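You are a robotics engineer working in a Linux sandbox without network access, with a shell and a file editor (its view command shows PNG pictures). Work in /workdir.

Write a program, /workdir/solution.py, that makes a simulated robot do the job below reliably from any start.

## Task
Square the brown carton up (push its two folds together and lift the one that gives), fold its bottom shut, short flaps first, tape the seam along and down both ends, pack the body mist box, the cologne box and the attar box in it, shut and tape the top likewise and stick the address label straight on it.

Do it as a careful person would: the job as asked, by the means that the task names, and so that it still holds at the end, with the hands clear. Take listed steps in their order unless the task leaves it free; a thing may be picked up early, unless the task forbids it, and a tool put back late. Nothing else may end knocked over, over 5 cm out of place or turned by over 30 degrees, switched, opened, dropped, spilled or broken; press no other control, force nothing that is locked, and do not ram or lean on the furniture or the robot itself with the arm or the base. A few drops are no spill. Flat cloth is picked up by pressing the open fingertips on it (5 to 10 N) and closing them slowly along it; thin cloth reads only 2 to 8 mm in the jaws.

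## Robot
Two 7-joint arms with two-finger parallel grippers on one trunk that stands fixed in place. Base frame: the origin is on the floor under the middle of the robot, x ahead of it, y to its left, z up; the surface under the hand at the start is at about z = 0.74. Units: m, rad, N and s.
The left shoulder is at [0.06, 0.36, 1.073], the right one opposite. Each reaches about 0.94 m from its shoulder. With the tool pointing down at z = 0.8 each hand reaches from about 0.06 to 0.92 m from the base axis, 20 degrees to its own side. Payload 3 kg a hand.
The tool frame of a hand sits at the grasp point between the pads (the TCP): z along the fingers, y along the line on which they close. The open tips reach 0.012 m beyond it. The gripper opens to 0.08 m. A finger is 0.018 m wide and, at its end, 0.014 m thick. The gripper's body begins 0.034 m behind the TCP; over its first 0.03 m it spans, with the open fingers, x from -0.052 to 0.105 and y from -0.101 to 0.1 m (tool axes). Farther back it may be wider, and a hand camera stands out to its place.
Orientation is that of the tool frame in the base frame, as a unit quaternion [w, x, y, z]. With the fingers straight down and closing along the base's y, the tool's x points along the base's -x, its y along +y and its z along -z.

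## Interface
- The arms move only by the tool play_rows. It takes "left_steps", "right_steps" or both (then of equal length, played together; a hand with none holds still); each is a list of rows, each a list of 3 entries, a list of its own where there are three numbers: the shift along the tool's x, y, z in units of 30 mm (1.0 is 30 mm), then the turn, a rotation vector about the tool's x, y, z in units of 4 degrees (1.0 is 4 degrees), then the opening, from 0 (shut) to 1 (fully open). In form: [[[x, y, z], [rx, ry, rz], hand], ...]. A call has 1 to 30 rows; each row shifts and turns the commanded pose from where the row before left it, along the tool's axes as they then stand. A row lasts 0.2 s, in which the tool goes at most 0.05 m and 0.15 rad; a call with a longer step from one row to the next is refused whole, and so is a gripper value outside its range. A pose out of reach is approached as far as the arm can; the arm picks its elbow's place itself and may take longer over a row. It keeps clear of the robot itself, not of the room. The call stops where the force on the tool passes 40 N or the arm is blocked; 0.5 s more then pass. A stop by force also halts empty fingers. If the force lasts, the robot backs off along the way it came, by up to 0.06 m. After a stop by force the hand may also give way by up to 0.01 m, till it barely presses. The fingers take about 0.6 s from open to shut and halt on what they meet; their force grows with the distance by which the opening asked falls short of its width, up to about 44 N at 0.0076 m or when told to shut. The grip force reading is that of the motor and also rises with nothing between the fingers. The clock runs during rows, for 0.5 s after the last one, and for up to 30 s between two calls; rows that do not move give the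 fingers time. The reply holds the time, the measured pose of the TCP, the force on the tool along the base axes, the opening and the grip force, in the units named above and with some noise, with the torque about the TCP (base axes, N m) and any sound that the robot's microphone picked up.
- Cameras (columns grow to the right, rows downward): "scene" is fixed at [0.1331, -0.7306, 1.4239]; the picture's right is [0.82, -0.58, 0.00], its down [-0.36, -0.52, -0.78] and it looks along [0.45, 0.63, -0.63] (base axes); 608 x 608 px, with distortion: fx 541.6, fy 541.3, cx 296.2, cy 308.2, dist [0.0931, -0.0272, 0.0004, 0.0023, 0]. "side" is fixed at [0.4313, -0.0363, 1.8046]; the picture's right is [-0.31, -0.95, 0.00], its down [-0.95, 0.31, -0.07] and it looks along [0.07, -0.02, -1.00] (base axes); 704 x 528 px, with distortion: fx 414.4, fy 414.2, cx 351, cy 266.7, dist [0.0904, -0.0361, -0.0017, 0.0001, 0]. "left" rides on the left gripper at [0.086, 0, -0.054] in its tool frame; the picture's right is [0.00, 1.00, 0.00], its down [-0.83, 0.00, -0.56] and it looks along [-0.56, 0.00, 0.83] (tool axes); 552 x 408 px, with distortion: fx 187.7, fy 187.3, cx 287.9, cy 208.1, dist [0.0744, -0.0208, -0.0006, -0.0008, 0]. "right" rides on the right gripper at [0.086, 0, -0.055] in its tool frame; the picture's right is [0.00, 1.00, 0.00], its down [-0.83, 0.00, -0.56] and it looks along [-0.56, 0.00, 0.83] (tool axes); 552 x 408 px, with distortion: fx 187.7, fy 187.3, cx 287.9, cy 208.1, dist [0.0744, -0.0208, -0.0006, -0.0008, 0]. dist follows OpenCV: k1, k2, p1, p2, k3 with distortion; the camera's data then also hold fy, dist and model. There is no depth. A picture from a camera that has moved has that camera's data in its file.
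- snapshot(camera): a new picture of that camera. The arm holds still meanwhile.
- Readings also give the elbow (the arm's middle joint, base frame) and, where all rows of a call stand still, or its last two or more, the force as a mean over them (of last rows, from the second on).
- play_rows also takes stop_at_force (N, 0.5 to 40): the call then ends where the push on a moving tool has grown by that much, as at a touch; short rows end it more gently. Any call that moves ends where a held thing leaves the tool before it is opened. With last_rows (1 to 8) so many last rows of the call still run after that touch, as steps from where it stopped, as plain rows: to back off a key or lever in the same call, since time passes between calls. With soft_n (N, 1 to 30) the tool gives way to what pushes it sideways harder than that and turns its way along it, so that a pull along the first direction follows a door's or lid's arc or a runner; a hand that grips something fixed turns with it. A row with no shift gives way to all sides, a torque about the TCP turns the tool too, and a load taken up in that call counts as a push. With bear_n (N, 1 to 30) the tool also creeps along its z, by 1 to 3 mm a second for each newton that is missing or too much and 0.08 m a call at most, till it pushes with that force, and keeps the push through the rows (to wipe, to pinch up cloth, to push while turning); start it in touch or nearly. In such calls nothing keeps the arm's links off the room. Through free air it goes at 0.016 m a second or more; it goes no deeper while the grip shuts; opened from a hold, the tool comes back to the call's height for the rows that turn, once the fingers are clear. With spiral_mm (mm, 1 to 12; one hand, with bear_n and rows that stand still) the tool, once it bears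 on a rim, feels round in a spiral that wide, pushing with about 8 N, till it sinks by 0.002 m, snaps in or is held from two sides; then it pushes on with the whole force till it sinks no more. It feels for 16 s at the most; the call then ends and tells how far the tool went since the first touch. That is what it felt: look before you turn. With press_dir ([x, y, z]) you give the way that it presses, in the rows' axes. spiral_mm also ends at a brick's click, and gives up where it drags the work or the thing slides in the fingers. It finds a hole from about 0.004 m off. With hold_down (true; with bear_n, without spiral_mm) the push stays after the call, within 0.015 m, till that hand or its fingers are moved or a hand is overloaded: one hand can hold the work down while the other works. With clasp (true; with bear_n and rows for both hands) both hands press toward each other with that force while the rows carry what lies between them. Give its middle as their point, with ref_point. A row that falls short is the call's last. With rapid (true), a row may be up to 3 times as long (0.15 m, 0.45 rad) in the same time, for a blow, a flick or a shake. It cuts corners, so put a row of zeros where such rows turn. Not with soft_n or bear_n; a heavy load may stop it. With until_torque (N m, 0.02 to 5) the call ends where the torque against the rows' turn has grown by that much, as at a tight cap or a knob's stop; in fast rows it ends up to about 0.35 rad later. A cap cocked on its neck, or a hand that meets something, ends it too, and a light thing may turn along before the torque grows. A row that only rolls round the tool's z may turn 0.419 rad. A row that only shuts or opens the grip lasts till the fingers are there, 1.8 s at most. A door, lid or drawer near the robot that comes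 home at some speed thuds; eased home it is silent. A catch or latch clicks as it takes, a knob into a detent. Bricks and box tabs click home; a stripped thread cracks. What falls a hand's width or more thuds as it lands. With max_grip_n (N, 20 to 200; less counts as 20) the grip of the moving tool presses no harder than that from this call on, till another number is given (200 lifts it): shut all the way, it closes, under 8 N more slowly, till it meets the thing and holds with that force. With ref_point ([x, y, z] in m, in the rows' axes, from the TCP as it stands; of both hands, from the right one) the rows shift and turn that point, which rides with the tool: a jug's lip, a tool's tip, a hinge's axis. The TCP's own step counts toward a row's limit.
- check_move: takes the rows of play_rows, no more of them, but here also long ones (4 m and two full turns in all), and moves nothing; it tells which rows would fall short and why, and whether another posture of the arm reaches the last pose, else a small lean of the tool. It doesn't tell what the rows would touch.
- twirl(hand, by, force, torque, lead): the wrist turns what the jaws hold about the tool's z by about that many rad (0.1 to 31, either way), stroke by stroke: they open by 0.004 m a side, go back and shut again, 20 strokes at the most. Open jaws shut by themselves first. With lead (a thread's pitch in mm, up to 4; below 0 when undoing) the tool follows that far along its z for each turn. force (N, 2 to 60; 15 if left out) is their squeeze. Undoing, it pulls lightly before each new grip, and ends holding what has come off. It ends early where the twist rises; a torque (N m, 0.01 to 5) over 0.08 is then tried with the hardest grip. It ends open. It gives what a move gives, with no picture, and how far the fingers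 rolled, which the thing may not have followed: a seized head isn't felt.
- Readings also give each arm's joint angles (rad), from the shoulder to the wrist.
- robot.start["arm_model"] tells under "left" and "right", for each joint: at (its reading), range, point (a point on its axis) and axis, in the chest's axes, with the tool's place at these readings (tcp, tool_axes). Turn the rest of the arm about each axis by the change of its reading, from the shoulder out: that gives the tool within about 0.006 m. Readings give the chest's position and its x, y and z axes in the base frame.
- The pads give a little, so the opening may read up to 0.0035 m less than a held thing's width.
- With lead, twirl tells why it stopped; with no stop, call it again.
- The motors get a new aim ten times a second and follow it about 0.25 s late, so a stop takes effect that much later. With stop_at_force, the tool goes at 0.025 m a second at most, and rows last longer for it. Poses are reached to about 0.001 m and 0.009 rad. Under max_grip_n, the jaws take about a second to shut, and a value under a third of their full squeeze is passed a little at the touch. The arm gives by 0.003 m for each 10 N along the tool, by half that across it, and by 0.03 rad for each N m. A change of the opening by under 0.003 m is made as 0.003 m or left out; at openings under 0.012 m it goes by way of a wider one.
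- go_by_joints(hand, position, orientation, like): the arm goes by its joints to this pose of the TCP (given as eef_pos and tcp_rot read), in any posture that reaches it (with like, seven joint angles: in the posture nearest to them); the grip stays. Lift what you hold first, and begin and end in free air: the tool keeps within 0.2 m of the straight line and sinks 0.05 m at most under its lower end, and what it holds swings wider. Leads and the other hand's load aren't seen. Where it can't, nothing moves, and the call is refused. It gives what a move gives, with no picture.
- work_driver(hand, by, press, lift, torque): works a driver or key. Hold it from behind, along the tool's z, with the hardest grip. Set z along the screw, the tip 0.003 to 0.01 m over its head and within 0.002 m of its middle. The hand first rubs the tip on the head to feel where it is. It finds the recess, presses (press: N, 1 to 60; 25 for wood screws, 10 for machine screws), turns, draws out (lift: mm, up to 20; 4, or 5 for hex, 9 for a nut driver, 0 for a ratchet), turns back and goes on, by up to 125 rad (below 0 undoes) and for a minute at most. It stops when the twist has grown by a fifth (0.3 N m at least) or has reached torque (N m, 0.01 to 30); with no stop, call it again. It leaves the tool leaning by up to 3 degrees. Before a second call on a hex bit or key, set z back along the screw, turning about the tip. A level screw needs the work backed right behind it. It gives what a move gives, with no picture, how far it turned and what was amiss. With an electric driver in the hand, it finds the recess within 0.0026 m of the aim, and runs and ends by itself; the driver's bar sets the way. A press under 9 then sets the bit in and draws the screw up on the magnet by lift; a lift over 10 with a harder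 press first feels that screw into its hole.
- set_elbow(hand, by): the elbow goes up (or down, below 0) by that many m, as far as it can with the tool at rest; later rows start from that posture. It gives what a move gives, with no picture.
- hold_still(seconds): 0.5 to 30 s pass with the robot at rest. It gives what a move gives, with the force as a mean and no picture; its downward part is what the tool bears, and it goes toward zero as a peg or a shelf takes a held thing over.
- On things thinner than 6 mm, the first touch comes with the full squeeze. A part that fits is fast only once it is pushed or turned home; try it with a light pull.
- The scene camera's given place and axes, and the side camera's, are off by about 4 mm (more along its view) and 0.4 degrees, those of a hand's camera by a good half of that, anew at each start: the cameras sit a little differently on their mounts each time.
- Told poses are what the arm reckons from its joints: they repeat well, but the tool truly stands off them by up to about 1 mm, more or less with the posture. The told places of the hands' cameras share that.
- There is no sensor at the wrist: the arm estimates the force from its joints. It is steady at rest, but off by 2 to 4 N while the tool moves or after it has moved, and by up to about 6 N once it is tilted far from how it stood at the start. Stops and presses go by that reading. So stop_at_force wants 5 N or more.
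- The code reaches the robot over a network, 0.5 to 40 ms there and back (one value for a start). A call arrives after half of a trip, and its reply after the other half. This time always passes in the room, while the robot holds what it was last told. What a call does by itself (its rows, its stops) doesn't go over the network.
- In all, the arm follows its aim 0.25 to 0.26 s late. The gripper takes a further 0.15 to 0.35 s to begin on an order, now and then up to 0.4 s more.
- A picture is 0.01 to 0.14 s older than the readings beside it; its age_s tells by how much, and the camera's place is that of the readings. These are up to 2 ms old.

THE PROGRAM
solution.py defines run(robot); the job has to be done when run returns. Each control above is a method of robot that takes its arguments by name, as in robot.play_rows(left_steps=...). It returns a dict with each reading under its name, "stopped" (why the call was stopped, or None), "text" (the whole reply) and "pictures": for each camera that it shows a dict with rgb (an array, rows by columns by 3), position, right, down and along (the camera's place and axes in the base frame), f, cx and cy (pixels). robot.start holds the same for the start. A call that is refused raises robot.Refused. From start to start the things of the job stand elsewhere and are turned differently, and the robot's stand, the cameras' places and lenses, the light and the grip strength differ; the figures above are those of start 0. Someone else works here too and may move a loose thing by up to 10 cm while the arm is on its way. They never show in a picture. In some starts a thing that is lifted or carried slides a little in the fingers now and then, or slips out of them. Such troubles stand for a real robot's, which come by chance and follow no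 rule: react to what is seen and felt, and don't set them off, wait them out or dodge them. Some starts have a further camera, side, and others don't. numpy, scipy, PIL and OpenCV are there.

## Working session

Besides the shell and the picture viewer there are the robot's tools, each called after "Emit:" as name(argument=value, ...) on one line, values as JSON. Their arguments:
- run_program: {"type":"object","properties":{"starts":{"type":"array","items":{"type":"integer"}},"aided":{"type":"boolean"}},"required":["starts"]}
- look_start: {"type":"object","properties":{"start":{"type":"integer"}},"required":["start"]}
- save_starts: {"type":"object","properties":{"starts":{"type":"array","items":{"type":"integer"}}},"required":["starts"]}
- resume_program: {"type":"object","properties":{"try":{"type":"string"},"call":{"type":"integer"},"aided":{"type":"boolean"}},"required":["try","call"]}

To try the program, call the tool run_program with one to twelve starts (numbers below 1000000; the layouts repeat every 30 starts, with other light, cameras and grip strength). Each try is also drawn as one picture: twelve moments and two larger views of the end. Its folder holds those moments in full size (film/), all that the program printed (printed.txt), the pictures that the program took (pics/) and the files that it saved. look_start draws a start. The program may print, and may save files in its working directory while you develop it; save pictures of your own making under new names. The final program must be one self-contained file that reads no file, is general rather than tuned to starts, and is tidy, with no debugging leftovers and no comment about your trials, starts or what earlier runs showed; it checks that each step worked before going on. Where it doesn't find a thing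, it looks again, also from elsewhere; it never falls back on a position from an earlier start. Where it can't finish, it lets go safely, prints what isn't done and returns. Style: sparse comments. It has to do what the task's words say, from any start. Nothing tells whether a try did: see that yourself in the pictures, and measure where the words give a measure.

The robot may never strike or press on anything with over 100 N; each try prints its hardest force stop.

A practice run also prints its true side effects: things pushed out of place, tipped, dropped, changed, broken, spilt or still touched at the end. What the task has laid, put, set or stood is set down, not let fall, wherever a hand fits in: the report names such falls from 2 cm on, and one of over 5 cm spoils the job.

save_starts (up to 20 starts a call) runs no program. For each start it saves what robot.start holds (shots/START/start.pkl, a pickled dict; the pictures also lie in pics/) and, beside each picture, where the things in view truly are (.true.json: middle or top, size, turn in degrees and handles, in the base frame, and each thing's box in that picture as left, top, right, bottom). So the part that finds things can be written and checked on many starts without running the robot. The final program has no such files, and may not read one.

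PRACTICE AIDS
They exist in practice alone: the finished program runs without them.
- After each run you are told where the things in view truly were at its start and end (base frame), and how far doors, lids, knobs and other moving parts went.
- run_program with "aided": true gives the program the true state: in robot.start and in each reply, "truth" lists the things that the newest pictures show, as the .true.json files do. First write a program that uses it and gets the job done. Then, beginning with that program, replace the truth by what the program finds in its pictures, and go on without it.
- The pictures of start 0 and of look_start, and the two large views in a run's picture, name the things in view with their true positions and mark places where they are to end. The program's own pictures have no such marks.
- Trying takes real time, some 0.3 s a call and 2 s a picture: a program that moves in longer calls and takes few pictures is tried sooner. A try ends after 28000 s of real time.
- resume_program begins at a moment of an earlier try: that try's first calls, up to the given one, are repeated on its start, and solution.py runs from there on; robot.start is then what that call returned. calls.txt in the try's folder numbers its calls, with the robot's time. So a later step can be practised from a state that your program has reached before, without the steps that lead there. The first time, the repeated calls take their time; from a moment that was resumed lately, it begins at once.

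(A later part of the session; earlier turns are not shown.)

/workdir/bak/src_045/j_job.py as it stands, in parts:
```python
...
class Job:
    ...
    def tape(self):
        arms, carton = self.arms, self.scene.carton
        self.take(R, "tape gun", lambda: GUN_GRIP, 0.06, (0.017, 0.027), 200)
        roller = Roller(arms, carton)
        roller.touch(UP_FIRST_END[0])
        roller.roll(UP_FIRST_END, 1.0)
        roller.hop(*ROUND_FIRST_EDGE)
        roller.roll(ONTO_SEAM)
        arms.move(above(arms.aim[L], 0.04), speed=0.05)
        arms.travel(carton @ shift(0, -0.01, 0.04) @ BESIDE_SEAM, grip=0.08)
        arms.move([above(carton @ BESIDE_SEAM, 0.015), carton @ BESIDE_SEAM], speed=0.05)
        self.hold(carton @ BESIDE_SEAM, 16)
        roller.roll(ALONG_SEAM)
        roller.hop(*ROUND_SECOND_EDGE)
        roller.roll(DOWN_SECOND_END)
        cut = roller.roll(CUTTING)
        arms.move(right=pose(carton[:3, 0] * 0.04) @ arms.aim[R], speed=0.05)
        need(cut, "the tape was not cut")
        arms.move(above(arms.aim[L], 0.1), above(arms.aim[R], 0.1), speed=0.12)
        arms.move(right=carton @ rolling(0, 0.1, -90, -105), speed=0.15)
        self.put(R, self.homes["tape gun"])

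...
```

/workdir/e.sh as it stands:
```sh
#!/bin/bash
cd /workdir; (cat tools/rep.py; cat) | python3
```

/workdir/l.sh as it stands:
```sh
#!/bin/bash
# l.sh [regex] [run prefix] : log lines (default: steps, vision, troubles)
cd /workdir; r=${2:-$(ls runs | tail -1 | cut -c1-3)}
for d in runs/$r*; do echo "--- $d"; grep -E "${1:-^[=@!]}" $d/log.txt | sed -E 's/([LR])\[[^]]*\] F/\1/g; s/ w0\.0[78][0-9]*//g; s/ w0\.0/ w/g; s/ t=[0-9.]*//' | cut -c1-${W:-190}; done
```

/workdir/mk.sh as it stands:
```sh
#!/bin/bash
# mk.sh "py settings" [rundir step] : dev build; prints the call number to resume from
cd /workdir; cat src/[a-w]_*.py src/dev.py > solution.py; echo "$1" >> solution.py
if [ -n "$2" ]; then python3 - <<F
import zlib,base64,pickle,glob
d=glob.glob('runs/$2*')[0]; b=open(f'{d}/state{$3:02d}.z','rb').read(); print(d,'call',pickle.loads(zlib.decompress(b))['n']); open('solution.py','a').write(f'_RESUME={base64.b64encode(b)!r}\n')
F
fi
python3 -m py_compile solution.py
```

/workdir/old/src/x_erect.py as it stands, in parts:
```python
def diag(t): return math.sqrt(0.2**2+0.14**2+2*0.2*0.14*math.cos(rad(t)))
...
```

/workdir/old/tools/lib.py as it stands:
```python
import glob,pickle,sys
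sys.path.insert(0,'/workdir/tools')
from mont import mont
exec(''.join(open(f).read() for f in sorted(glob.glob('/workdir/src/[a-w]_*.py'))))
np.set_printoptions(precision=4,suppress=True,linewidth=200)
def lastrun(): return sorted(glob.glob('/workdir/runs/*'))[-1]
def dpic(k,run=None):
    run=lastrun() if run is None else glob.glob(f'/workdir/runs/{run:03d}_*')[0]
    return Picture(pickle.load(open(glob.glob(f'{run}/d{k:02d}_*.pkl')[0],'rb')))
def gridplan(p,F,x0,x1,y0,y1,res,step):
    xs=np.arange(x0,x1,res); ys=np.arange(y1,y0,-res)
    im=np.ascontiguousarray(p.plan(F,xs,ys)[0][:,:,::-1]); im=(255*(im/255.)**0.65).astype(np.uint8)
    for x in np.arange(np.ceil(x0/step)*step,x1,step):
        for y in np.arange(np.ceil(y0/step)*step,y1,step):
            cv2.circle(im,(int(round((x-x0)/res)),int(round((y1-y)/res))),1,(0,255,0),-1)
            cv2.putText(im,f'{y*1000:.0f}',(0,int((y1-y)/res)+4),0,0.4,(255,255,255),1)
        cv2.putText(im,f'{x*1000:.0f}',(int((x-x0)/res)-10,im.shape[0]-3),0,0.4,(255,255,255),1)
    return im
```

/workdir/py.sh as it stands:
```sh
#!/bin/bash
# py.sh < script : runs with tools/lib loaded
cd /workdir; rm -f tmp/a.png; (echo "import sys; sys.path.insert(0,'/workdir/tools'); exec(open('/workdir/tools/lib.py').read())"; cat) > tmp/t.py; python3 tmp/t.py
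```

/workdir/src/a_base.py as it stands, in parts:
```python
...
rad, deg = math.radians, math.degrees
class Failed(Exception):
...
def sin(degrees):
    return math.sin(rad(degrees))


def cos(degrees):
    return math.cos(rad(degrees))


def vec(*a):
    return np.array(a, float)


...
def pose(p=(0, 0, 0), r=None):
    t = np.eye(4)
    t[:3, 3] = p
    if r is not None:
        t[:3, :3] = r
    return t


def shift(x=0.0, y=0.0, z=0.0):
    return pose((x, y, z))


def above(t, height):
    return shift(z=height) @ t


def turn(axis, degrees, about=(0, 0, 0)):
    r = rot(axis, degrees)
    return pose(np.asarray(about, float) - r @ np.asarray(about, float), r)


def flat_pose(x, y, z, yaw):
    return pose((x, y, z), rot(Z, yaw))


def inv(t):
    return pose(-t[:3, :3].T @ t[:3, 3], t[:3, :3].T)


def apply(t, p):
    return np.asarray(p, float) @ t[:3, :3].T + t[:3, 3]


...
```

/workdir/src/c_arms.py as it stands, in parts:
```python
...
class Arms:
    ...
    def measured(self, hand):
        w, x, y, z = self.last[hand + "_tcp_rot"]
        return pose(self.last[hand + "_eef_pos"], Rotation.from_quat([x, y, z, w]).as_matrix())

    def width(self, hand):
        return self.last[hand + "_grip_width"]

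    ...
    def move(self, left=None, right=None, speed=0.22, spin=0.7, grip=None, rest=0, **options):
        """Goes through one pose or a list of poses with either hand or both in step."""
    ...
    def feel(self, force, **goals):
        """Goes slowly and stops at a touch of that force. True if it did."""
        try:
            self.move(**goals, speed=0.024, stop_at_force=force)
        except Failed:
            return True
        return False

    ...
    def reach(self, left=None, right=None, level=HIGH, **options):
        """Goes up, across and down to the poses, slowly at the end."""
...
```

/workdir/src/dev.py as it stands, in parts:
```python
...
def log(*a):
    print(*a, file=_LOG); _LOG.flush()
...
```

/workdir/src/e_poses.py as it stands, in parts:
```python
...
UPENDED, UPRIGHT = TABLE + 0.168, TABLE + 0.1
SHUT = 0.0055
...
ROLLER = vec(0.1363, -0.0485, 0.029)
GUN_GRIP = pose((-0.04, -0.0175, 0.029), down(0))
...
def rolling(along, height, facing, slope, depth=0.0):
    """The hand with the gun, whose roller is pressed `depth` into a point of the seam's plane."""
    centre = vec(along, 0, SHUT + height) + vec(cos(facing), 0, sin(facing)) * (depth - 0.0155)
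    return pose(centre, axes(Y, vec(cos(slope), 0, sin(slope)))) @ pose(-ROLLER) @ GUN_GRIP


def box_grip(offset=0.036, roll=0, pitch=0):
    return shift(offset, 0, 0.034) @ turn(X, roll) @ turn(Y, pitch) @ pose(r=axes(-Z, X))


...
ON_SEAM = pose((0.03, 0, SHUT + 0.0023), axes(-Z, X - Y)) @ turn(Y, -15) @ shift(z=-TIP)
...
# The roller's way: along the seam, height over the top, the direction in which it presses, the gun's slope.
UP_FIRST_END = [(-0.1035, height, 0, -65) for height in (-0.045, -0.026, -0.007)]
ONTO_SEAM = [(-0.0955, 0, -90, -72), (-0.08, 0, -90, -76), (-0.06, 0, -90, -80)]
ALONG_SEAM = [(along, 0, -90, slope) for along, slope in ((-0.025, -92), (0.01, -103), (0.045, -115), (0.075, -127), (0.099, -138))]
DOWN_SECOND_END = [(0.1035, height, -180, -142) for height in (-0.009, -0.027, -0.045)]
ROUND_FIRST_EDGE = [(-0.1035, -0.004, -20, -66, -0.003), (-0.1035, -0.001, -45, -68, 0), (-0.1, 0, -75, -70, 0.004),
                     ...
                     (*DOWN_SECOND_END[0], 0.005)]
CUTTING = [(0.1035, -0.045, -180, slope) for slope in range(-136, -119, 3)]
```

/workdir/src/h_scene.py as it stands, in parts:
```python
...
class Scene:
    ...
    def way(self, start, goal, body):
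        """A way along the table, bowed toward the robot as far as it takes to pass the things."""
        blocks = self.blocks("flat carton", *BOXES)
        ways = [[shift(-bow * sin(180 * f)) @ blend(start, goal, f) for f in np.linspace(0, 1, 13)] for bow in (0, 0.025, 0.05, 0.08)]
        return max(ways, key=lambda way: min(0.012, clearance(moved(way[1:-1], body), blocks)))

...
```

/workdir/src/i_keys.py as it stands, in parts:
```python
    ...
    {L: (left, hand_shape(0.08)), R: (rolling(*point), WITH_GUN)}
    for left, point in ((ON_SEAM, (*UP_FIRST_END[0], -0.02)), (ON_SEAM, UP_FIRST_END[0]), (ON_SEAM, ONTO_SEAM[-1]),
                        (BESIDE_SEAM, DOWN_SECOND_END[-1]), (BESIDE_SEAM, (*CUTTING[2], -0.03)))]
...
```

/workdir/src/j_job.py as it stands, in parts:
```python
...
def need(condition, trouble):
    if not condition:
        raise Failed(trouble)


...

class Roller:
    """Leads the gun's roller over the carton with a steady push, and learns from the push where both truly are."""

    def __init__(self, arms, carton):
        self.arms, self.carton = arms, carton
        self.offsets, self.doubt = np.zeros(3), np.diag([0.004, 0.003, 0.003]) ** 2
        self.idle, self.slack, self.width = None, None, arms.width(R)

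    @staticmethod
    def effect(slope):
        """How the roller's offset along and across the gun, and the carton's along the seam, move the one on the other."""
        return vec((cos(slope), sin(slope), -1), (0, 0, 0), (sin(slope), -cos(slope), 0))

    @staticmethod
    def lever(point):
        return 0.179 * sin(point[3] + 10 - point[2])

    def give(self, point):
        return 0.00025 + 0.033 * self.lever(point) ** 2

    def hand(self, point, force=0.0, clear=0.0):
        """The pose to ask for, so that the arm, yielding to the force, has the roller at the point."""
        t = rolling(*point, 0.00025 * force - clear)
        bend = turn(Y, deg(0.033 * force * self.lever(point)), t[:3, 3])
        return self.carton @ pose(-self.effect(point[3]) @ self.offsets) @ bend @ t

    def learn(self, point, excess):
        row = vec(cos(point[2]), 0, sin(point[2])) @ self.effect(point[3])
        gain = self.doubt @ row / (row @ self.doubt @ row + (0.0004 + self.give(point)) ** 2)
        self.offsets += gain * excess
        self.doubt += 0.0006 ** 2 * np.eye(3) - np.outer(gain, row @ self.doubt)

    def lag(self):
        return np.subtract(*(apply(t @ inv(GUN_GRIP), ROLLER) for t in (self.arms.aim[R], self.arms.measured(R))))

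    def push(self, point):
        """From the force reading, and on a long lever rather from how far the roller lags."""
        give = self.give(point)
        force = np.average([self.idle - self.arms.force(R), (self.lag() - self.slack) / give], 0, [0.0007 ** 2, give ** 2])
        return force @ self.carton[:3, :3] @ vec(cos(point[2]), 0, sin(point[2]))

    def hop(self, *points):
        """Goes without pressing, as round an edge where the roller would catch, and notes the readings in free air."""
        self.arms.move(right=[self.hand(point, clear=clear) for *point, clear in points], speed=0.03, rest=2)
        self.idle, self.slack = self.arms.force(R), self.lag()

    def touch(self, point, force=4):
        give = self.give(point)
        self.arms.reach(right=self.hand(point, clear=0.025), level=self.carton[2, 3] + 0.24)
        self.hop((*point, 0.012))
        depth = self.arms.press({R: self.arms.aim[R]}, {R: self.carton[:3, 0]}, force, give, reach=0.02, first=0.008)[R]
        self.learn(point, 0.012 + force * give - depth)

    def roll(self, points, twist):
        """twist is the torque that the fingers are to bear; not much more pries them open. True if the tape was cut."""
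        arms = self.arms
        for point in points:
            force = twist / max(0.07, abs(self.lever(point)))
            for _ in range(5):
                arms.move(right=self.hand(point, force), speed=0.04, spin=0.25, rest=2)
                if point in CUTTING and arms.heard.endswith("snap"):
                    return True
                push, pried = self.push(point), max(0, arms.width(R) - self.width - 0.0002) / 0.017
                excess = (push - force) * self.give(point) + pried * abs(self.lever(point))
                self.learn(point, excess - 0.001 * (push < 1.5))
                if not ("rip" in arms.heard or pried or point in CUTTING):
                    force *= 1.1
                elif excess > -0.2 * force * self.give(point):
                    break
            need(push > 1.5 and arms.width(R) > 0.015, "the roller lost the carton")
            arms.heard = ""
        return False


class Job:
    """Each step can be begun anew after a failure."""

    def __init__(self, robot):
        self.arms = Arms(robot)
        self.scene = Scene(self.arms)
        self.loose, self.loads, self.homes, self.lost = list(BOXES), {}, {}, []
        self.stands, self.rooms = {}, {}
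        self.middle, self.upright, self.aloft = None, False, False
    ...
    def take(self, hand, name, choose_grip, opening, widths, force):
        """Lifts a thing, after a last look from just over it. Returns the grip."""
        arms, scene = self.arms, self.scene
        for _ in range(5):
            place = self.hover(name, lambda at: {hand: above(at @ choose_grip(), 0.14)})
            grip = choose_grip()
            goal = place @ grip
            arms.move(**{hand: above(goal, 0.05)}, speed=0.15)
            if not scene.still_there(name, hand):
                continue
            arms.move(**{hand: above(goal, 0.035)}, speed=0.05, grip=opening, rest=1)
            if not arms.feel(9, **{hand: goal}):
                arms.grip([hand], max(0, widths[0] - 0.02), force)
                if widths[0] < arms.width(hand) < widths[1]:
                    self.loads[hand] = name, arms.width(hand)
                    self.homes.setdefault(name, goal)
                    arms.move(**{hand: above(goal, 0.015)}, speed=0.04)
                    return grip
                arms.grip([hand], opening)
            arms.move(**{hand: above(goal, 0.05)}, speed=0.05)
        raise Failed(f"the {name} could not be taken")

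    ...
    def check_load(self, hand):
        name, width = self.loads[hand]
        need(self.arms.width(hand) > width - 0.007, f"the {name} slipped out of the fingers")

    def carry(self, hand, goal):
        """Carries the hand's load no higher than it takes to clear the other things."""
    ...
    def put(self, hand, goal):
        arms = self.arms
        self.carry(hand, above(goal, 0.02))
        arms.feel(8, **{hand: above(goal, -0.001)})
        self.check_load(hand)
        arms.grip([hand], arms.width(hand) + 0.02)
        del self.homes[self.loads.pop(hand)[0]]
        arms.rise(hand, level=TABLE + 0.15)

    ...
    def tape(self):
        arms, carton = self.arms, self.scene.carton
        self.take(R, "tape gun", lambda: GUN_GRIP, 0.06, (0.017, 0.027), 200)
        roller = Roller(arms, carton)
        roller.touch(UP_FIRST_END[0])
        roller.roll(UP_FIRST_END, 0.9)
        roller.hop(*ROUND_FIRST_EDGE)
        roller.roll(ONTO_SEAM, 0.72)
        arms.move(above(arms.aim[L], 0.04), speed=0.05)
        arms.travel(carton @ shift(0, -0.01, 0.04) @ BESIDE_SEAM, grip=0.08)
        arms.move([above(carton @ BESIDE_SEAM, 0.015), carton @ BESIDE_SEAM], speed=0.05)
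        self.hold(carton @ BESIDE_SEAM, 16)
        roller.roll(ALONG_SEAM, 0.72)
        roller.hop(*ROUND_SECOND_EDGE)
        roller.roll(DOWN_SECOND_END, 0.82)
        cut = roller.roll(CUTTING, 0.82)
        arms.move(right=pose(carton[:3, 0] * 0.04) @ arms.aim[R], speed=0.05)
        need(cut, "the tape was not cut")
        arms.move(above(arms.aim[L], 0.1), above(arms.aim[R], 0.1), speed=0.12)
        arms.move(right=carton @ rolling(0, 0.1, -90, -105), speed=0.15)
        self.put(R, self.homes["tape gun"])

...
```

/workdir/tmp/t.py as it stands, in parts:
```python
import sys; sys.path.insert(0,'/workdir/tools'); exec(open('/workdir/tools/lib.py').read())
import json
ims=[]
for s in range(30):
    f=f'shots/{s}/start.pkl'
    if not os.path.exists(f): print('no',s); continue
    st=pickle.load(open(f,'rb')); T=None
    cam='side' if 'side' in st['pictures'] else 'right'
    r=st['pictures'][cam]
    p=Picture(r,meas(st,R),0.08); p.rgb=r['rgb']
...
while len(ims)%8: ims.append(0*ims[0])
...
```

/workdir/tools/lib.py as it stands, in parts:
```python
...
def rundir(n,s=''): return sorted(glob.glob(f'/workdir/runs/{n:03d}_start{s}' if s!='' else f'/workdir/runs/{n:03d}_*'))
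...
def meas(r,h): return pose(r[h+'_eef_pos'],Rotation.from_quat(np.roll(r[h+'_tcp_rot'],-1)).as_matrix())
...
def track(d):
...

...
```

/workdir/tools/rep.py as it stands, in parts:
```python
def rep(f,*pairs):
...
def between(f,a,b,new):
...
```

View /workdir/tmp/a.png

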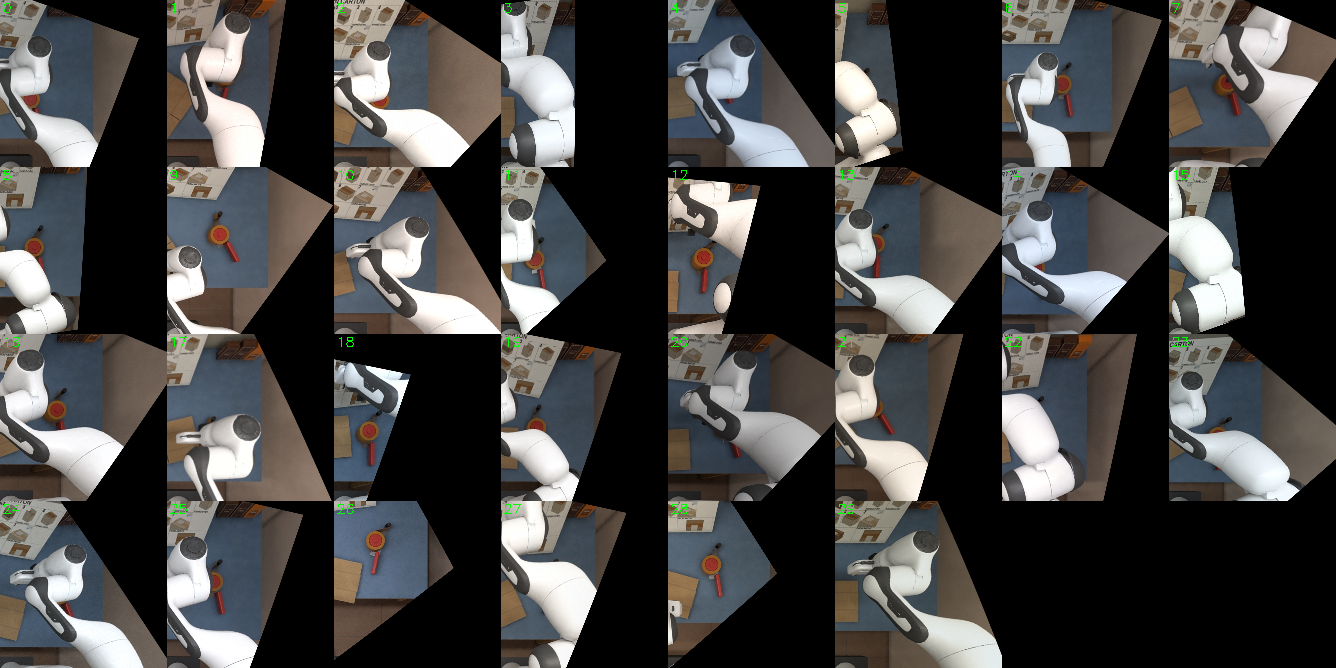

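```bash
cd /workdir && ./e.sh <<'E'
between('j_job.py','class Roller:','class Job:','''class Roller:
    """Leads the gun's roller over the carton with a steady push, and learns from the push where both truly are.

    The push twists the gun in the fingers. Weak fingers are pried apart by that, and then bear more, like a soft spring.
    """

    def __init__(self, arms, carton):
        self.arms, self.carton = arms, carton
        self.offsets, self.doubt = np.zeros(3), np.diag([0.004, 0.003, 0.003]) ** 2
        self.idle, self.slack, self.side = None, None, 0
        self.width, self.strength = arms.width(R), 0.028 * arms.last["right_finger_force"]

    @staticmethod
    def effect(slope):
        """How the roller's offset along and across the gun, and the carton's along the seam, move the one on the other."""
        return vec((cos(slope), sin(slope), -1), (0, 0, 0), (sin(slope), -cos(slope), 0))

    @staticmethod
    def lever(point):
        return 0.179 * sin(point[3] + 10 - point[2])

    def twist(self, point, force):
        return force * self.lever(point) - 0.28 * cos(point[3] - 10)

    def give(self, point):
        return 0.00025 + 0.033 * self.lever(point) ** 2

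    def pried(self):
        return max(0, self.arms.width(R) - self.width - 0.0001) / 0.017

    def hand(self, point, force=0.0, clear=0.0):
        """The pose to ask for, so that arm and fingers, yielding to the force, have the roller at the point."""
        t, twist = rolling(*point, 0.00025 * force - clear), self.twist(point, force)
        pry = math.copysign(0.44 * math.log(max(1, abs(twist) / self.strength)), twist)
        bend = turn(Y, deg(0.033 * force * self.lever(point) + pry), t[:3, 3])
        return self.carton @ pose(-self.effect(point[3]) @ self.offsets) @ bend @ t

    def learn(self, point, excess):
        row = vec(cos(point[2]), 0, sin(point[2])) @ self.effect(point[3])
        gain = self.doubt @ row / (row @ self.doubt @ row + (0.0004 + self.give(point)) ** 2)
        self.offsets += gain * excess
        self.doubt += 0.0006 ** 2 * np.eye(3) - np.outer(gain, row @ self.doubt)

    def lag(self):
        return np.subtract(*(apply(t @ inv(GUN_GRIP), ROLLER) for t in (self.arms.aim[R], self.arms.measured(R))))

    def hop(self, points):
        """Goes without pressing, as round an edge where the roller would catch, and notes the readings in free air."""
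        self.arms.move(right=[self.hand(point, clear=clear) for *point, clear in points], speed=0.03, spin=0.25, rest=2)
        self.idle, self.slack = self.arms.force(R), self.lag()

    def press(self, point, force):
        """Returns the push: from the force reading, and on a long lever rather from how far the roller lags."""
        arms, give = self.arms, self.give(point)
        arms.move(right=self.hand(point, force), speed=0.03, spin=0.25, rest=2)
        need(arms.width(R) > 0.015, "the tape gun slipped out of the fingers")
        push = np.average([self.idle - arms.force(R), (self.lag() - self.slack) / give], 0, [0.0007 ** 2, give ** 2])
        push = push @ self.carton[:3, :3] @ vec(cos(point[2]), 0, sin(point[2]))
        if abs(self.twist(point, force)) < self.strength:
            self.learn(point, (push - force) * give + self.pried() * abs(self.lever(point)) - 0.001 * (push < 1.5))
        return push

    def touch(self, point):
        need(any(self.press(point, 2.5) > 1.5 for _ in range(10)), "the roller did not meet the carton")

    def force(self, point):
        """Enough for the tape to stick, and more where the fingers bear it."""
        return max([5] + [force for force in range(6, 11) if abs(self.twist(point, force)) < 0.85 * self.strength])

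    def roll(self, points):
        """The tape is heard to rip off its roll as long as it sticks."""
        more = 1.0
        for point in points:
            while self.press(point, more * self.force(point)) < 0.75 * self.force(point) or "rip" not in self.arms.heard:
                more *= 1.08
                need(more < 1.8, "the tape did not stick")
            self.arms.heard = ""

    def cut(self):
        for point in CUTTING:
            self.press(point, 5)
            if self.arms.heard.endswith("snap"):
                return self.arms.move(right=self.hand(point, clear=0.04), speed=0.05)
        raise Failed("the tape was not cut")


''')
between('j_job.py','        roller = Roller(arms, carton)\n','        arms.move(above(arms.aim[L], 0.04)','''        roller = Roller(arms, carton)
        arms.reach(right=roller.hand(UP_FIRST_END[0], clear=0.025), level=carton[2, 3] + 0.24)
        self.check_load(R)
        arms.heard = ""
        roller.hop([(*UP_FIRST_END[0], 0.012)])
        roller.touch(UP_FIRST_END[0])
        roller.roll(UP_FIRST_END)
        roller.hop(ROUND_FIRST_EDGE)
        roller.roll(ONTO_SEAM)
''')
between('j_job.py','        roller.roll(ALONG_SEAM, 0.72)','        arms.move(above(arms.aim[L], 0.1), above','''        roller.roll(ALONG_SEAM)
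        roller.hop(ROUND_SECOND_EDGE)
        roller.touch(DOWN_SECOND_END[0])
        roller.roll(DOWN_SECOND_END)
        roller.cut()
''')
rep('j_job.py','''                    arms.move(**{hand: above(goal, 0.015)}, speed=0.04)
''','''                    arms.move(**{hand: lifting(name, goal)}, speed=0.04, spin=0.5)
''','''        self.carry(hand, above(goal, 0.02))
        arms.feel(8''','''        way = lifting(self.loads[hand][0], goal)[::-1]
        self.carry(hand, way[0])
        arms.move(**{hand: way}, speed=0.04, spin=0.5)
        arms.feel(8''', "self.idle, self.slack, self.side = None, None, 0","self.idle, self.slack = None, None")
between('e_poses.py','UP_FIRST_END = ','ONTO_SEAM = ','UP_FIRST_END = [(-0.1035, height, 0, -70) for height in (-0.043, -0.03, -0.017, -0.006)]\n')
between('e_poses.py','DOWN_SECOND_END = ','CUTTING = ','''DOWN_SECOND_END = [(0.1035, height, -180, -142) for height in (-0.008, -0.019, -0.031, -0.043)]
ROUND_FIRST_EDGE = [(*UP_FIRST_END[-1], 0.006), (-0.1035, 0, -30, -70, 0.007), (-0.1035, 0, -70, -70, 0.008),
                    (*ONTO_SEAM[0], 0.006)]
ROUND_SECOND_EDGE = [(0.102, 0, -90, -140, 0.003), (0.1035, 0, -135, -142, 0.006), (0.1035, 0, -180, -142, 0.008),
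                     (*DOWN_SECOND_END[0], 0.007)]
''')
rep('e_poses.py','CUTTING = [(0.1035, -0.045, -180, slope) for slope in range(-136, -119, 3)]','CUTTING = [(0.1035, -0.043, -180, slope) for slope in range(-136, -116, 3)]',
'def box_grip(','''def lifting(name, grip):
    """The hand's way up with a thing. The gun is first rolled onto its edge, as it would droop if lifted flat."""
    if name != "tape gun":
        return [above(grip, 0.02)]
    return [grip @ inv(GUN_GRIP) @ shift(z=z) @ turn(X, roll, -0.06 * Y) @ GUN_GRIP
            for roll, z in ((10, 0), (25, 0), (42, 0), (50, 0.012), (70, 0.06))]


def box_grip(''')
rep('i_keys.py','(ON_SEAM, (*UP_FIRST_END[0], -0.02))','(ON_SEAM, (*UP_FIRST_END[0][:3], -65, -0.02))')
E
grep -n "def turn" -A4 src/a_base.py; OMP_NUM_THREADS=1 UPTO=3 python3 tools/dry.py 3 | cut -c1-200; ./mk.sh "_FAILS=1; _UPTO=3" 048_start3 3
```

```text
64:def turn(axis, degrees, about=(0, 0, 0)):
65-    r = rot(axis, degrees)
66-    return pose(np.asarray(about, float) - r @ np.asarray(about, float), r)
67-
68-
--
91:def turn_between(a, b):
92-    return Rotation.from_matrix(a[:3, :3].T @ b[:3, :3]).as_rotvec()
93-
94-
95-def blend(a, b, f):
== 3 near 0.22 t=163 calls=82 pics=15 jumps=7 cpu=24 b(0.41,0.04,-144)0.6 e(0.41,0.04,-136)1.0 p(0.47,0.10,-152)1.0 t(0.44,0.10,-160)0.9 t(0.43,0.04,-84)1.0
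runs/048_start3 call 104
```

Emit:
resume_program(try="runs/048_start3", call=104, aided=true)

```text
start 3: the program ran to its end; ended at 214 s after 1 calls; force stops 0; side effects: none; picture: runs/049_start3/film.png
truly, at the start (base frame, m): brown carton middle [0.395, -0.14, 0.742], turned -90.0 degrees; body mist box middle [0.294, 0.041, 0.758], turned -79.0 degrees; brown carton inside top [0.35, -0.14, 0.813], turned -90.0 degrees; cologne box middle [0.56, 0.113, 0.758], turned 125.0 degrees; attar box middle [0.416, 0.213, 0.758], turned -43.0 degrees; address label middle [0.588, -0.01, 0.815], turned -90.0 degrees; brown carton back top flap middle [0.481, -0.28, 0.751], turned to 0.0 degrees (shut 90.0, open 0.0); brown carton right top flap middle [0.477, -0.31, 0.744], turned to -0.0 degrees (shut 90.0, open 0.0); carton leaflet middle [0.839, -0.33, 0.873], turned -90.0 degrees; brown carton front top flap middle [0.481, -0.14, 0.742], turned to 0.0 degrees (shut 90.0, open 0.0); brown carton back wall middle [0.395, -0.28, 0.751], turned to 178.0 degrees (shut 90.0, open 0.0); brown carton left top flap middle [0.477, -0.11, 0.748], turned to 0.0 degrees (shut 90.0, open 0.0); brown carton right wall middle [0.395, -0.31, 0.744], turned to 2.0 degrees (shut 90.0, open 0.0); label feeder middle [0.631, -0.01, 0.777], turned -90.0 degrees; brown carton left wall middle [0.395, -0.11, 0.748], turned to 2.0 degrees (shut 90.0, open 0.0); brown carton back bottom flap middle [0.309, -0.28, 0.751], turned to 0.0 degrees (shut 90.0, open 0.0)
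truly, at the end (base frame, m): brown carton middle [0.368, 0.095, 0.861], turned -143.0 degrees; body mist box middle [0.82, 0.341, 0.758], turned -180.0 degrees; brown carton inside top [0.411, 0.037, 0.906], turned -143.0 degrees; cologne box middle [0.703, 0.34, 0.758], turned -180.0 degrees; attar box middle [0.79, 0.221, 0.758], turned -89.0 degrees; address label middle [0.588, -0.01, 0.815], turned -90.0 degrees; brown carton front bottom flap middle [0.368, 0.095, 0.948], turned to 0.1 degrees (shut 90.0, open 0.0); brown carton left bottom flap middle [0.467, 0.078, 0.911], turned to 86.1 degrees (shut 90.0, open 0.0); brown carton left wall middle [0.494, 0.1, 0.861], turned to 91.8 degrees (shut 90.0, open 0.0); brown carton back bottom flap middle [0.458, -0.017, 0.948], turned to 0.0 degrees (shut 90.0, open 0.0); brown carton back wall middle [0.458, -0.017, 0.861], turned to 88.2 degrees (shut 90.0, open 0.0); brown carton left top flap middle [0.494, 0.1, 0.779], turned to 0.0 degrees (shut 90.0, open 0.0); red tape gun middle [0.454, -0.556, 0.769], turned 10.0 degrees; brown carton right bottom flap middle [0.36, 0.0, 0.911], turned to 86.2 degrees (shut 90.0, open 0.0); brown carton right wall middle [0.332, -0.023, 0.861], turned to 91.8 degrees (shut 90.0, open 0.0); brown carton front top flap middle [0.368, 0.094, 0.775], turned to 0.3 degrees (shut 90.0, open 0.0)
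truly, parts that move: brown carton back top flap turns from 90 (shut) to 0 (open) degrees: 0 at the start, 0 to 0.4 on the way, 0.4 at the end; brown carton right top flap turns from 90 (shut) to 0 (open) degrees: -0 at the start, -0 to -0 on the way, -0 at the end; brown carton front top flap turns from 90 (shut) to 0 (open) degrees: 0 at the start, 0 to 0.3 on the way, 0.3 at the end; brown carton back wall turns from 90 (shut) to 0 (open) degrees: 178 at the start, 45 to 178 on the way, 88.2 at the end; brown carton left top flap turns from 90 (shut) to 0 (open) degrees: 0 at the start, 0 to 0 on the way, 0 at the end; brown carton right wall turns from 90 (shut) to 0 (open) degrees: 2 at the start, 2 to 135 on the way, 91.8 at the end; brown carton left wall turns from 90 (shut) to 0 (open) degrees: 2 at the start, 2 to 135 on the way, 91.8 at the end; brown carton back bottom flap turns from 90 (shut) to 0 (open) degrees: 0 at the start, 0 to 0 on the way, 0 at the end
```

```bash
cd /workdir; OMP_NUM_THREADS=1 UPTO=4 python3 tools/dry.py 3 | cut -c1-200; ./mk.sh "_FAILS=1; _UPTO=4" 048_start3 3
```

```text
runs/048_start3 call 104multiprocessing.pool.RemoteTraceback: 
"""
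Traceback (most recent call last):
  File "/workdir/tools/dry.py", line 124, in dry
    try: step()
         ~~~~^^
  File "<string>", line 1492, in shut
  File "<string>", line 1528, in tape
  File "<string>", line 1100, in __init__
KeyError: 'right_finger_force'
"""

The above exception was the direct cause of the following exception:

Traceback (most recent call last):
  File "/workdir/tools/dry.py", line 134, in <module>
    for r in p.starmap(dry,[(n,up) for n in a],1): print(r)
             ~~~~~~~~~^^^^^^^^^^^^^^^^^^^^^^^^^^^
KeyError: 'right_finger_force'
```

Emit:
resume_program(try="runs/048_start3", call=104, aided=true)

```text
start 3: the program ran to its end; ended at 414 s after 116 calls; force stops 0; side effects: wk carton back bottom is still touched; wk carton front bottom is still touched; wk gun is still touched; picture: runs/050_start3/film.png
truly, at the start (base frame, m): brown carton middle [0.395, -0.14, 0.742], turned -90.0 degrees; body mist box middle [0.294, 0.041, 0.758], turned -79.0 degrees; brown carton inside top [0.35, -0.14, 0.813], turned -90.0 degrees; cologne box middle [0.56, 0.113, 0.758], turned 125.0 degrees; attar box middle [0.416, 0.213, 0.758], turned -43.0 degrees; address label middle [0.588, -0.01, 0.815], turned -90.0 degrees; brown carton back top flap middle [0.481, -0.28, 0.751], turned to 0.0 degrees (shut 90.0, open 0.0); brown carton right top flap middle [0.477, -0.31, 0.744], turned to -0.0 degrees (shut 90.0, open 0.0); carton leaflet middle [0.839, -0.33, 0.873], turned -90.0 degrees; brown carton front top flap middle [0.481, -0.14, 0.742], turned to 0.0 degrees (shut 90.0, open 0.0); brown carton back wall middle [0.395, -0.28, 0.751], turned to 178.0 degrees (shut 90.0, open 0.0); brown carton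 left top flap middle [0.477, -0.11, 0.748], turned to 0.0 degrees (shut 90.0, open 0.0); brown carton right wall middle [0.395, -0.31, 0.744], turned to 2.0 degrees (shut 90.0, open 0.0); label feeder middle [0.631, -0.01, 0.777], turned -90.0 degrees; brown carton left wall middle [0.395, -0.11, 0.748], turned to 2.0 degrees (shut 90.0, open 0.0); brown carton back bottom flap middle [0.309, -0.28, 0.751], turned to 0.0 degrees (shut 90.0, open 0.0)
truly, at the end (base frame, m): brown carton middle [0.359, 0.03, 0.861], turned -155.0 degrees; body mist box middle [0.82, 0.341, 0.758], turned -180.0 degrees; brown carton inside top [0.39, -0.034, 0.906], turned -155.0 degrees; cologne box middle [0.703, 0.34, 0.758], turned -180.0 degrees; attar box middle [0.79, 0.221, 0.758], turned -89.0 degrees; address label middle [0.588, -0.01, 0.815], turned -90.0 degrees; brown carton right bottom flap middle [0.331, -0.062, 0.908], turned to 90.0 degrees (shut 90.0, open 0.0); brown carton front bottom flap middle [0.374, -0.002, 0.912], turned to 90.3 degrees (shut 90.0, open 0.0); brown carton back bottom flap middle [0.407, -0.066, 0.912], turned to 90.3 degrees (shut 90.0, open 0.0); red tape gun middle [0.578, 0.058, 1.004], turned -158.0 degrees; brown carton right wall middle [0.299, -0.078, 0.861], turned to 90.6 degrees (shut 90.0, open 0.0); brown carton left bottom flap middle [0.45, -0.006, 0.908], turned to 90.0 degrees (shut 90.0, open 0.0); brown carton back wall middle [0.422, -0.099, 0.861], turned to 89.4 degrees (shut 90.0, open 0.0); brown carton left wall middle [0.483, 0.01, 0.861], turned to 90.6 degrees (shut 90.0, open 0.0); brown carton right top flap middle [0.299, -0.078, 0.779], turned to -0.0 degrees (shut 90.0, open 0.0); brown carton front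 top flap middle [0.359, 0.03, 0.775], turned to -0.1 degrees (shut 90.0, open 0.0)
truly, parts that move: brown carton back top flap turns from 90 (shut) to 0 (open) degrees: 0 at the start, 0 to 9.3 on the way, 0.8 at the end; brown carton right top flap turns from 90 (shut) to 0 (open) degrees: -0 at the start, -0 to -0 on the way, -0 at the end; brown carton front top flap turns from 90 (shut) to 0 (open) degrees: 0 at the start, -0.1 to 2.3 on the way, -0.1 at the end; brown carton back wall turns from 90 (shut) to 0 (open) degrees: 178 at the start, 87.4 to 178 on the way, 89.4 at the end; brown carton left top flap turns from 90 (shut) to 0 (open) degrees: 0 at the start, 0 to 0 on the way, 0 at the end; brown carton right wall turns from 90 (shut) to 0 (open) degrees: 2 at the start, 2 to 92.6 on the way, 90.6 at the end; brown carton left wall turns from 90 (shut) to 0 (open) degrees: 2 at the start, 2 to 92.6 on the way, 90.6 at the end; brown carton back bottom flap turns from 90 (shut) to 0 (open) degrees: 0 at the start, 0 to 90.3 on the way, 90.3 at the end
Stopped at 3 shutting and taping the bottom Failed('the tape did not stick')
```

```bash
cd /workdir && ./l.sh '^[@!]|take.tape|tape.shut|hop|press.' 050 | cut -c1-130; ./py.sh <<'E'
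d=rundir(50)[0]
for r,aim,kw in track(d):
    if r['where'].startswith(('hop','press')) and 'right_steps' in kw:
        K=flat_pose(0.39,-0.034,UPENDED+SHUT,-155); rol=inv(GUN_GRIP)@pose(ROLLER)
        print(r['call'],*[((inv(K)@t@rol)[:3,3]*1000).round(1) for t in (aim[R],meas(r,R))],(np.array(r['right_wrist_force'])@K[:3,:3]).round(),r['right_grip_width'])
E
```

```text
--- runs/050_start3
@carton 2 s0.38 0.84 0.84 (0.411,0.037,-143) err -2,-2,-0.1 skew 1 [79, 79, 1, -1]
@carton 4 s0.46 0.74 0.74 (0.423,0.031,-143) err -1,0,0.9 skew 2 [86, 90, 91, 89]
@see tape gun s0.89 0.92 (0.453,-0.555,10) err -1,1,0.2
#139 take.tape R[0,0,1] 
@still_there 6 tape gun right 0.89 True
#141 take.tape R[-2,0,2] w601 
#142 take.tape R[-1,1,0] w601 
#143 take.tape R[-1,1,0] w22 | gun=[454,-554,769]y10t0
#144 take.tape R[-3,0,-4] w22 | gun=[466,-620,864]y11t70
#145 tape.shut R[-1,-1,-5] w22 | gun=[466,-621,1163]y11t70
#146 tape.shut R[-1,-2,-4] w22 | gun=[611,174,1105]y-145t91
#147 tape.shut R[-2,-2,-3] w22 | gun=[611,174,982]y-145t91
#148 hop.tape R[-2,-2,-2] w22 | gun=[601,166,981]y-145t91
#149 press.touch R[0,0,-3] w22 | gun=[592,159,981]y-146t91
#150 press.roll R[2,2,-3] w253 heard: rip | gun=[592,158,979]y-147t91
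#151 press.roll R[2,1,-4] w255 | gun=[592,159,992]y-146t91
#152 press.roll R[3,2,-4] w262 heard: rip 
#153 press.roll R[1,1,-3] w262 | gun=[592,158,1005]y-147t91
#154 press.roll R[1,2,-4] w271 
#155 press.roll R[2,2,-5] w279 
#156 press.roll R[4,2,-3] w288 
#157 press.roll R[3,2,-3] w297 | gun=[591,158,1003]y-148t91
#158 press.roll R[4,2,-4] w308 
#159 press.roll R[5,3,-3] w317 
!FAILED the tape did not stick shut tape roll
@carton 9 s0.39 0.61 0.82 (0.388,-0.033,-154) err -3,-0,0.3 skew -0 [82, 84, 49, 53]
@carton 11 s0.49 0.79 0.78 (0.388,-0.033,-154) err -2,1,0.6 skew 1 [87, 87, 89, 88]
@see tape gun s0.91 0.96 (0.463,-0.553,10) err -1,0,0.2
@see tape gun s0.91 0.91 (0.463,-0.553,10) err -1,0,0.1
#198 take.tape R[-1,1,0] 
@still_there 14 tape gun right 0.90 True
#200 take.tape R[-2,0,0] w601 
#201 take.tape R[-1,1,0] w601 
#202 take.tape R[-3,2,2] w22 
#203 take.tape R[-1,1,-3] w22 | carton=[359,30,861]y-155t90 gun=[475,-618,866]y11t70
#204 tape.shut R[0,-1,-4] w22 | gun=[476,-618,1164]y11t70
#205 tape.shut R[0,-1,-4] w22 | gun=[603,69,1106]y-156t91
#206 tape.shut/J R[-1,-2,-4] w22 
#207 tape.shut R[-2,-1,-4] w22 | gun=[601,70,983]y-157t91
#208 hop.tape R[-1,0,-4] w22 | gun=[589,64,982]y-157t91
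#209 press.touch R[2,0,-4] w22 | gun=[579,59,983]y-157t91
#210 press.roll R[3,1,-3] w255 heard: rip | gun=[579,59,981]y-157t91
#211 press.roll R[3,-1,-4] w255 heard: rip | gun=[579,59,994]y-157t91
#212 press.roll R[2,0,-4] w255 | gun=[579,58,1007]y-157t91
#213 press.roll R[3,0,-3] w262 
#214 press.roll R[3,1,-4] w271 
#215 press.roll R[5,1,-2] w279 
#216 press.roll R[4,1,-3] w29 
#217 press.roll R[5,1,-3] w297 | gun=[579,58,1005]y-158t91
#218 press.roll R[5,1,-3] w308 
#219 press.roll R[5,1,-4] w317 
!FAILED the tape did not stick shut tape roll
!STOP 3 KeyError(Failed('the tape did not stick'))
148 [-185.4  -72.1  -43. ] [-185.7  -72.7  -43.6] [ 2.  1. -2.] 0.022
149 [-171.1  -69.   -41.8] [-174.5  -71.2  -43.6] [-0.  0. -3.] 0.022
150 [-145.9  -63.7  -23.4] [-149.9  -64.5  -26.6] [-3. -1. -3.] 0.0253
151 [-145.9  -63.7  -10.4] [-149.5  -64.5  -13.1] [-2.  0. -4.] 0.0255
152 [-141.4  -62.8   -6.4] [-145.3  -64.1   -9.4] [-3. -0. -4.] 0.0262
153 [-141.4  -62.8    6.6] [-145.2  -64.1    3.3] [-2. -1. -3.] 0.0262
154 [-136.9  -61.8   10.9] [-140.6  -63.1    7.8] [-2. -1. -3.] 0.0271
155 [-132.6  -60.9   15.3] [-136.5  -62.5   11.8] [-3. -0. -5.] 0.0279
156 [-128.3  -60.    19.9] [-132.6  -61.6   16. ] [-4. -1. -3.] 0.0288
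157 [-124.2  -59.2   24.7] [-128.9  -60.9   19.9] [-4. -1. -3.] 0.0297
158 [-120.2  -58.3   29.7] [-125.   -60.3   25.1] [-4. -0. -4.] 0.0308
159 [-116.3  -57.5   34.9] [-121.6  -59.4   30.1] [-6. -1. -3.] 0.0317
208 [-129.5   -3.   -43. ] [-129.    -3.1  -42.8] [ 1. -0. -4.] 0.022
209 [-114.9   -2.8  -41.8] [-117.6   -2.9  -43.4] [-2.  1. -4.] 0.022
210 [-88.7  -2.6 -22.9] [-93.2  -2.8 -25.3] [-3.  0. -3.] 0.0255
211 [-88.7  -2.6  -9.9] [-92.9  -2.3 -11.8] [-3.  2. -4.] 0.0255
212 [-88.7  -2.6   3.1] [-92.8  -2.    0.9] [-2.  1. -4.] 0.0255
213 [-84.1  -2.5   7.2] [-88.8  -2.4   5. ] [-2.  1. -3.] 0.0262
214 [-79.5  -2.5  11.4] [-83.9  -2.2   8.9] [-3.  1. -3.] 0.0271
215 [-75.1  -2.5  15.9] [-79.9  -2.2  13.2] [-5.  1. -2.] 0.0279
216 [-70.8  -2.4  20.5] [-75.3  -2.5  17.6] [-4.  0. -3.] 0.029
217 [-66.6  -2.4  25.4] [-71.7  -2.1  21.8] [-5.  1. -3.] 0.0297
218 [-62.6  -2.3  30.4] [-68.2  -1.1  26.6] [-5.  1. -3.] 0.0308
219 [-58.6  -2.3  35.6] [-64.7  -1.5  30.6] [-5.  1. -4.] 0.0317
```

```bash
cd /workdir
./e.sh <<'E'
between('j_job.py','    def lag(self):','    def hop(','''    def lag(self, point):
        roller = apply(self.carton, (point[0], 0, point[1]))
        return roller - apply(self.arms.measured(R) @ inv(self.arms.aim[R]), roller)

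''')
rep('j_job.py','self.arms.force(R), self.lag()','self.arms.force(R), self.lag(points[-1][:4])','(self.lag() - self.slack)','(self.lag(point) - self.slack)','0.028 * arms.last','0.024 * arms.last',
'roller = apply(self.carton, (point[0], 0, point[1]))','roller = apply(self.carton @ rolling(*point) @ inv(GUN_GRIP), ROLLER)')
between('j_job.py','    def roll(self, points):','    def cut(','''    def roll(self, points):
        """The tape is heard to rip off its roll as long as it sticks."""
        more, stuck = 1.0, False
        for point in points:
            force = self.force(point)
            while self.press(point, more * force) < force * (0.8 if "rip" in self.arms.heard else 1.1):
                more *= 1.08
                need(more < 1.7, "the roller lost the carton")
            stuck, self.arms.heard = stuck or "rip" in self.arms.heard, ""
        need(stuck, "the tape did not stick")

''')
rep('e_poses.py','(-0.043, -0.03, -0.017, -0.006)','(-0.044, -0.026, -0.007)','(-0.008, -0.019, -0.031, -0.043)','(-0.009, -0.026, -0.043)')
E
grep -n "grip_width" tools/dry.py | head; cat tools/stubs.py; ./mk.sh "_FAILS=1; _UPTO=4" 048_start3 3
```

```text
31:        s.q={h:np.array(st[h+'_joint angles']) for h in (L,R)}; s.w={h:st[h+'_grip_width'] for h in (L,R)}
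84:            r.update({h+'_eef_pos':s.T[h][:3,3].round(5).tolist(),h+'_tcp_rot':np.roll(Rotation.from_matrix(s.T[h][:3,:3]).as_quat(),1).tolist(),h+'_wrist_force':[0,0,0],h+'_grip_width':s.w[h],h+'_joint angles':s.q[h].tolist()})
def need(c,t): pass
def _shoot(self,*hands): self.arms.robot.pics+=len(hands); return [None]*len(hands)
def _table(self,p): b=np.uint8(LAYOUT['bare']); self.near,self.left,self.top=LAYOUT['near'],LAYOUT['left'],cv2.fillConvexPoly(b,cv2.convexHull(cv2.findNonZero(b)),1)>0
def _see(self,name,pictures,within=9):
    if name not in self.places: self.places[name]=LAYOUT['places'][name]
    if name=='label': self.places['feeder']=self.places[name]
    return True
Scene.shoot,Scene.see_table,Scene.see=_shoot,_table,_see
Scene.see_carton=lambda self,p: True
def _press(self,starts,towards,force,give,reach=0.012,first=0.0):
    d=first+force*give; self.move(**starts,speed=0.05); self.move(**{h:pose(towards[h]*d)@starts[h] for h in starts},speed=0.015,rest=4); return {h:d for h in starts}
Arms.press=_press
Job.check_load=lambda *a: None
def _hold(self,start,force): self.arms.move(above(start,-0.003),speed=0.02,rest=12)
Job.hold=_hold
def _roll(self,points,twist=0):
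    for p in points[:3 if points is CUTTING else 99]: self.arms.move(right=self.hand(p,0),speed=0.05,spin=0.25,rest=2)
    return ''
Roller.roll=_roll; Roller.learn=lambda *a: None
Scene.still_there=lambda self,n,*h: True
_share=share; share=lambda *a: np.ones(3)
def _taped(self,_f=Scene.is_taped):
    try: _f(self)
    except AttributeError: return True
Scene.is_taped=_taped
def _label(self,frame,_f=Scene.see_label):
    try: _f(self,frame)
    except AttributeError: pass
    self.nl=getattr(self,'nl',0)+1; return None if self.nl==1 else pose()
Scene.see_label=_label
def _grip(self,hands,opening,force=200,_g=Arms.grip):
    w=sys._getframe(1).f_locals.get('widths'); _g(self,hands,w[1]-0.005 if w else opening,force)
Arms.grip=_grip
Job.attempt=lambda self,step: step()

Scene.between_hands=lambda self,f: True
runs/048_start3 call 104
```

Emit:
resume_program(try="runs/048_start3", call=104, aided=true)

```text
start 3: the program ran to its end; ended at 406 s after 105 calls; force stops 0; side effects: none; picture: runs/051_start3/film.png
truly, at the start (base frame, m): brown carton middle [0.395, -0.14, 0.742], turned -90.0 degrees; body mist box middle [0.294, 0.041, 0.758], turned -79.0 degrees; brown carton inside top [0.35, -0.14, 0.813], turned -90.0 degrees; cologne box middle [0.56, 0.113, 0.758], turned 125.0 degrees; attar box middle [0.416, 0.213, 0.758], turned -43.0 degrees; address label middle [0.588, -0.01, 0.815], turned -90.0 degrees; brown carton back top flap middle [0.481, -0.28, 0.751], turned to 0.0 degrees (shut 90.0, open 0.0); brown carton right top flap middle [0.477, -0.31, 0.744], turned to -0.0 degrees (shut 90.0, open 0.0); carton leaflet middle [0.839, -0.33, 0.873], turned -90.0 degrees; brown carton front top flap middle [0.481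, -0.14, 0.742], turned to 0.0 degrees (shut 90.0, open 0.0); brown carton back wall middle [0.395, -0.28, 0.751], turned to 178.0 degrees (shut 90.0, open 0.0); brown carton left top flap middle [0.477, -0.11, 0.748], turned to 0.0 degrees (shut 90.0, open 0.0); brown carton right wall middle [0.395, -0.31, 0.744], turned to 2.0 degrees (shut 90.0, open 0.0); label feeder middle [0.631, -0.01, 0.777], turned -90.0 degrees; brown carton left wall middle [0.395, -0.11, 0.748], turned to 2.0 degrees (shut 90.0, open 0.0); brown carton back bottom flap middle [0.309, -0.28, 0.751], turned to 0.0 degrees (shut 90.0, open 0.0)
truly, at the end (base frame, m): brown carton middle [0.381, 0.087, 0.861], turned -144.0 degrees; body mist box middle [0.82, 0.341, 0.758], turned -180.0 degrees; brown carton inside top [0.424, 0.029, 0.906], turned -144.0 degrees; cologne box middle [0.703, 0.34, 0.758], turned -180.0 degrees; attar box middle [0.79, 0.221, 0.758], turned -89.0 degrees; address label middle [0.588, -0.01, 0.815], turned -90.0 degrees; brown carton left bottom flap middle [0.481, 0.069, 0.908], turned to 90.0 degrees (shut 90.0, open 0.0); brown carton left wall middle [0.509, 0.091, 0.861], turned to 92.6 degrees (shut 90.0, open 0.0); brown carton front bottom flap middle [0.403, 0.058, 0.912], turned to 90.3 degrees (shut 90.0, open 0.0); brown carton back bottom flap middle [0.45, 0.004, 0.912], turned to 90.3 degrees (shut 90.0, open 0.0); brown carton back wall middle [0.472, -0.025, 0.861], turned to 87.4 degrees (shut 90.0, open 0.0); brown carton right bottom flap middle [0.372, -0.007, 0.908], turned to 90.0 degrees (shut 90.0, open 0.0); red tape gun middle [0.467, -0.553, 0.769], turned 10.0 degrees; brown carton left top flap middle [0.509, 0.091, 0.779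], turned to 0.0 degrees (shut 90.0, open 0.0); brown carton right wall middle [0.344, -0.029, 0.861], turned to 92.6 degrees (shut 90.0, open 0.0); brown carton front top flap middle [0.382, 0.087, 0.775], turned to 0.2 degrees (shut 90.0, open 0.0)
truly, parts that move: brown carton back top flap turns from 90 (shut) to 0 (open) degrees: 0 at the start, 0 to 10 on the way, 1.2 at the end; brown carton right top flap turns from 90 (shut) to 0 (open) degrees: -0 at the start, -0 to -0 on the way, -0 at the end; brown carton front top flap turns from 90 (shut) to 0 (open) degrees: 0 at the start, -0.9 to 2.8 on the way, 0.2 at the end; brown carton back wall turns from 90 (shut) to 0 (open) degrees: 178 at the start, 87.4 to 178 on the way, 87.4 at the end; brown carton left top flap turns from 90 (shut) to 0 (open) degrees: 0 at the start, 0 to 0 on the way, 0 at the end; brown carton right wall turns from 90 (shut) to 0 (open) degrees: 2 at the start, 2 to 92.6 on the way, 92.6 at the end; brown carton left wall turns from 90 (shut) to 0 (open) degrees: 2 at the start, 2 to 92.6 on the way, 92.6 at the end; brown carton back bottom flap turns from 90 (shut) to 0 (open) degrees: 0 at the start, 0 to 90.3 on the way, 90.3 at the end
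```

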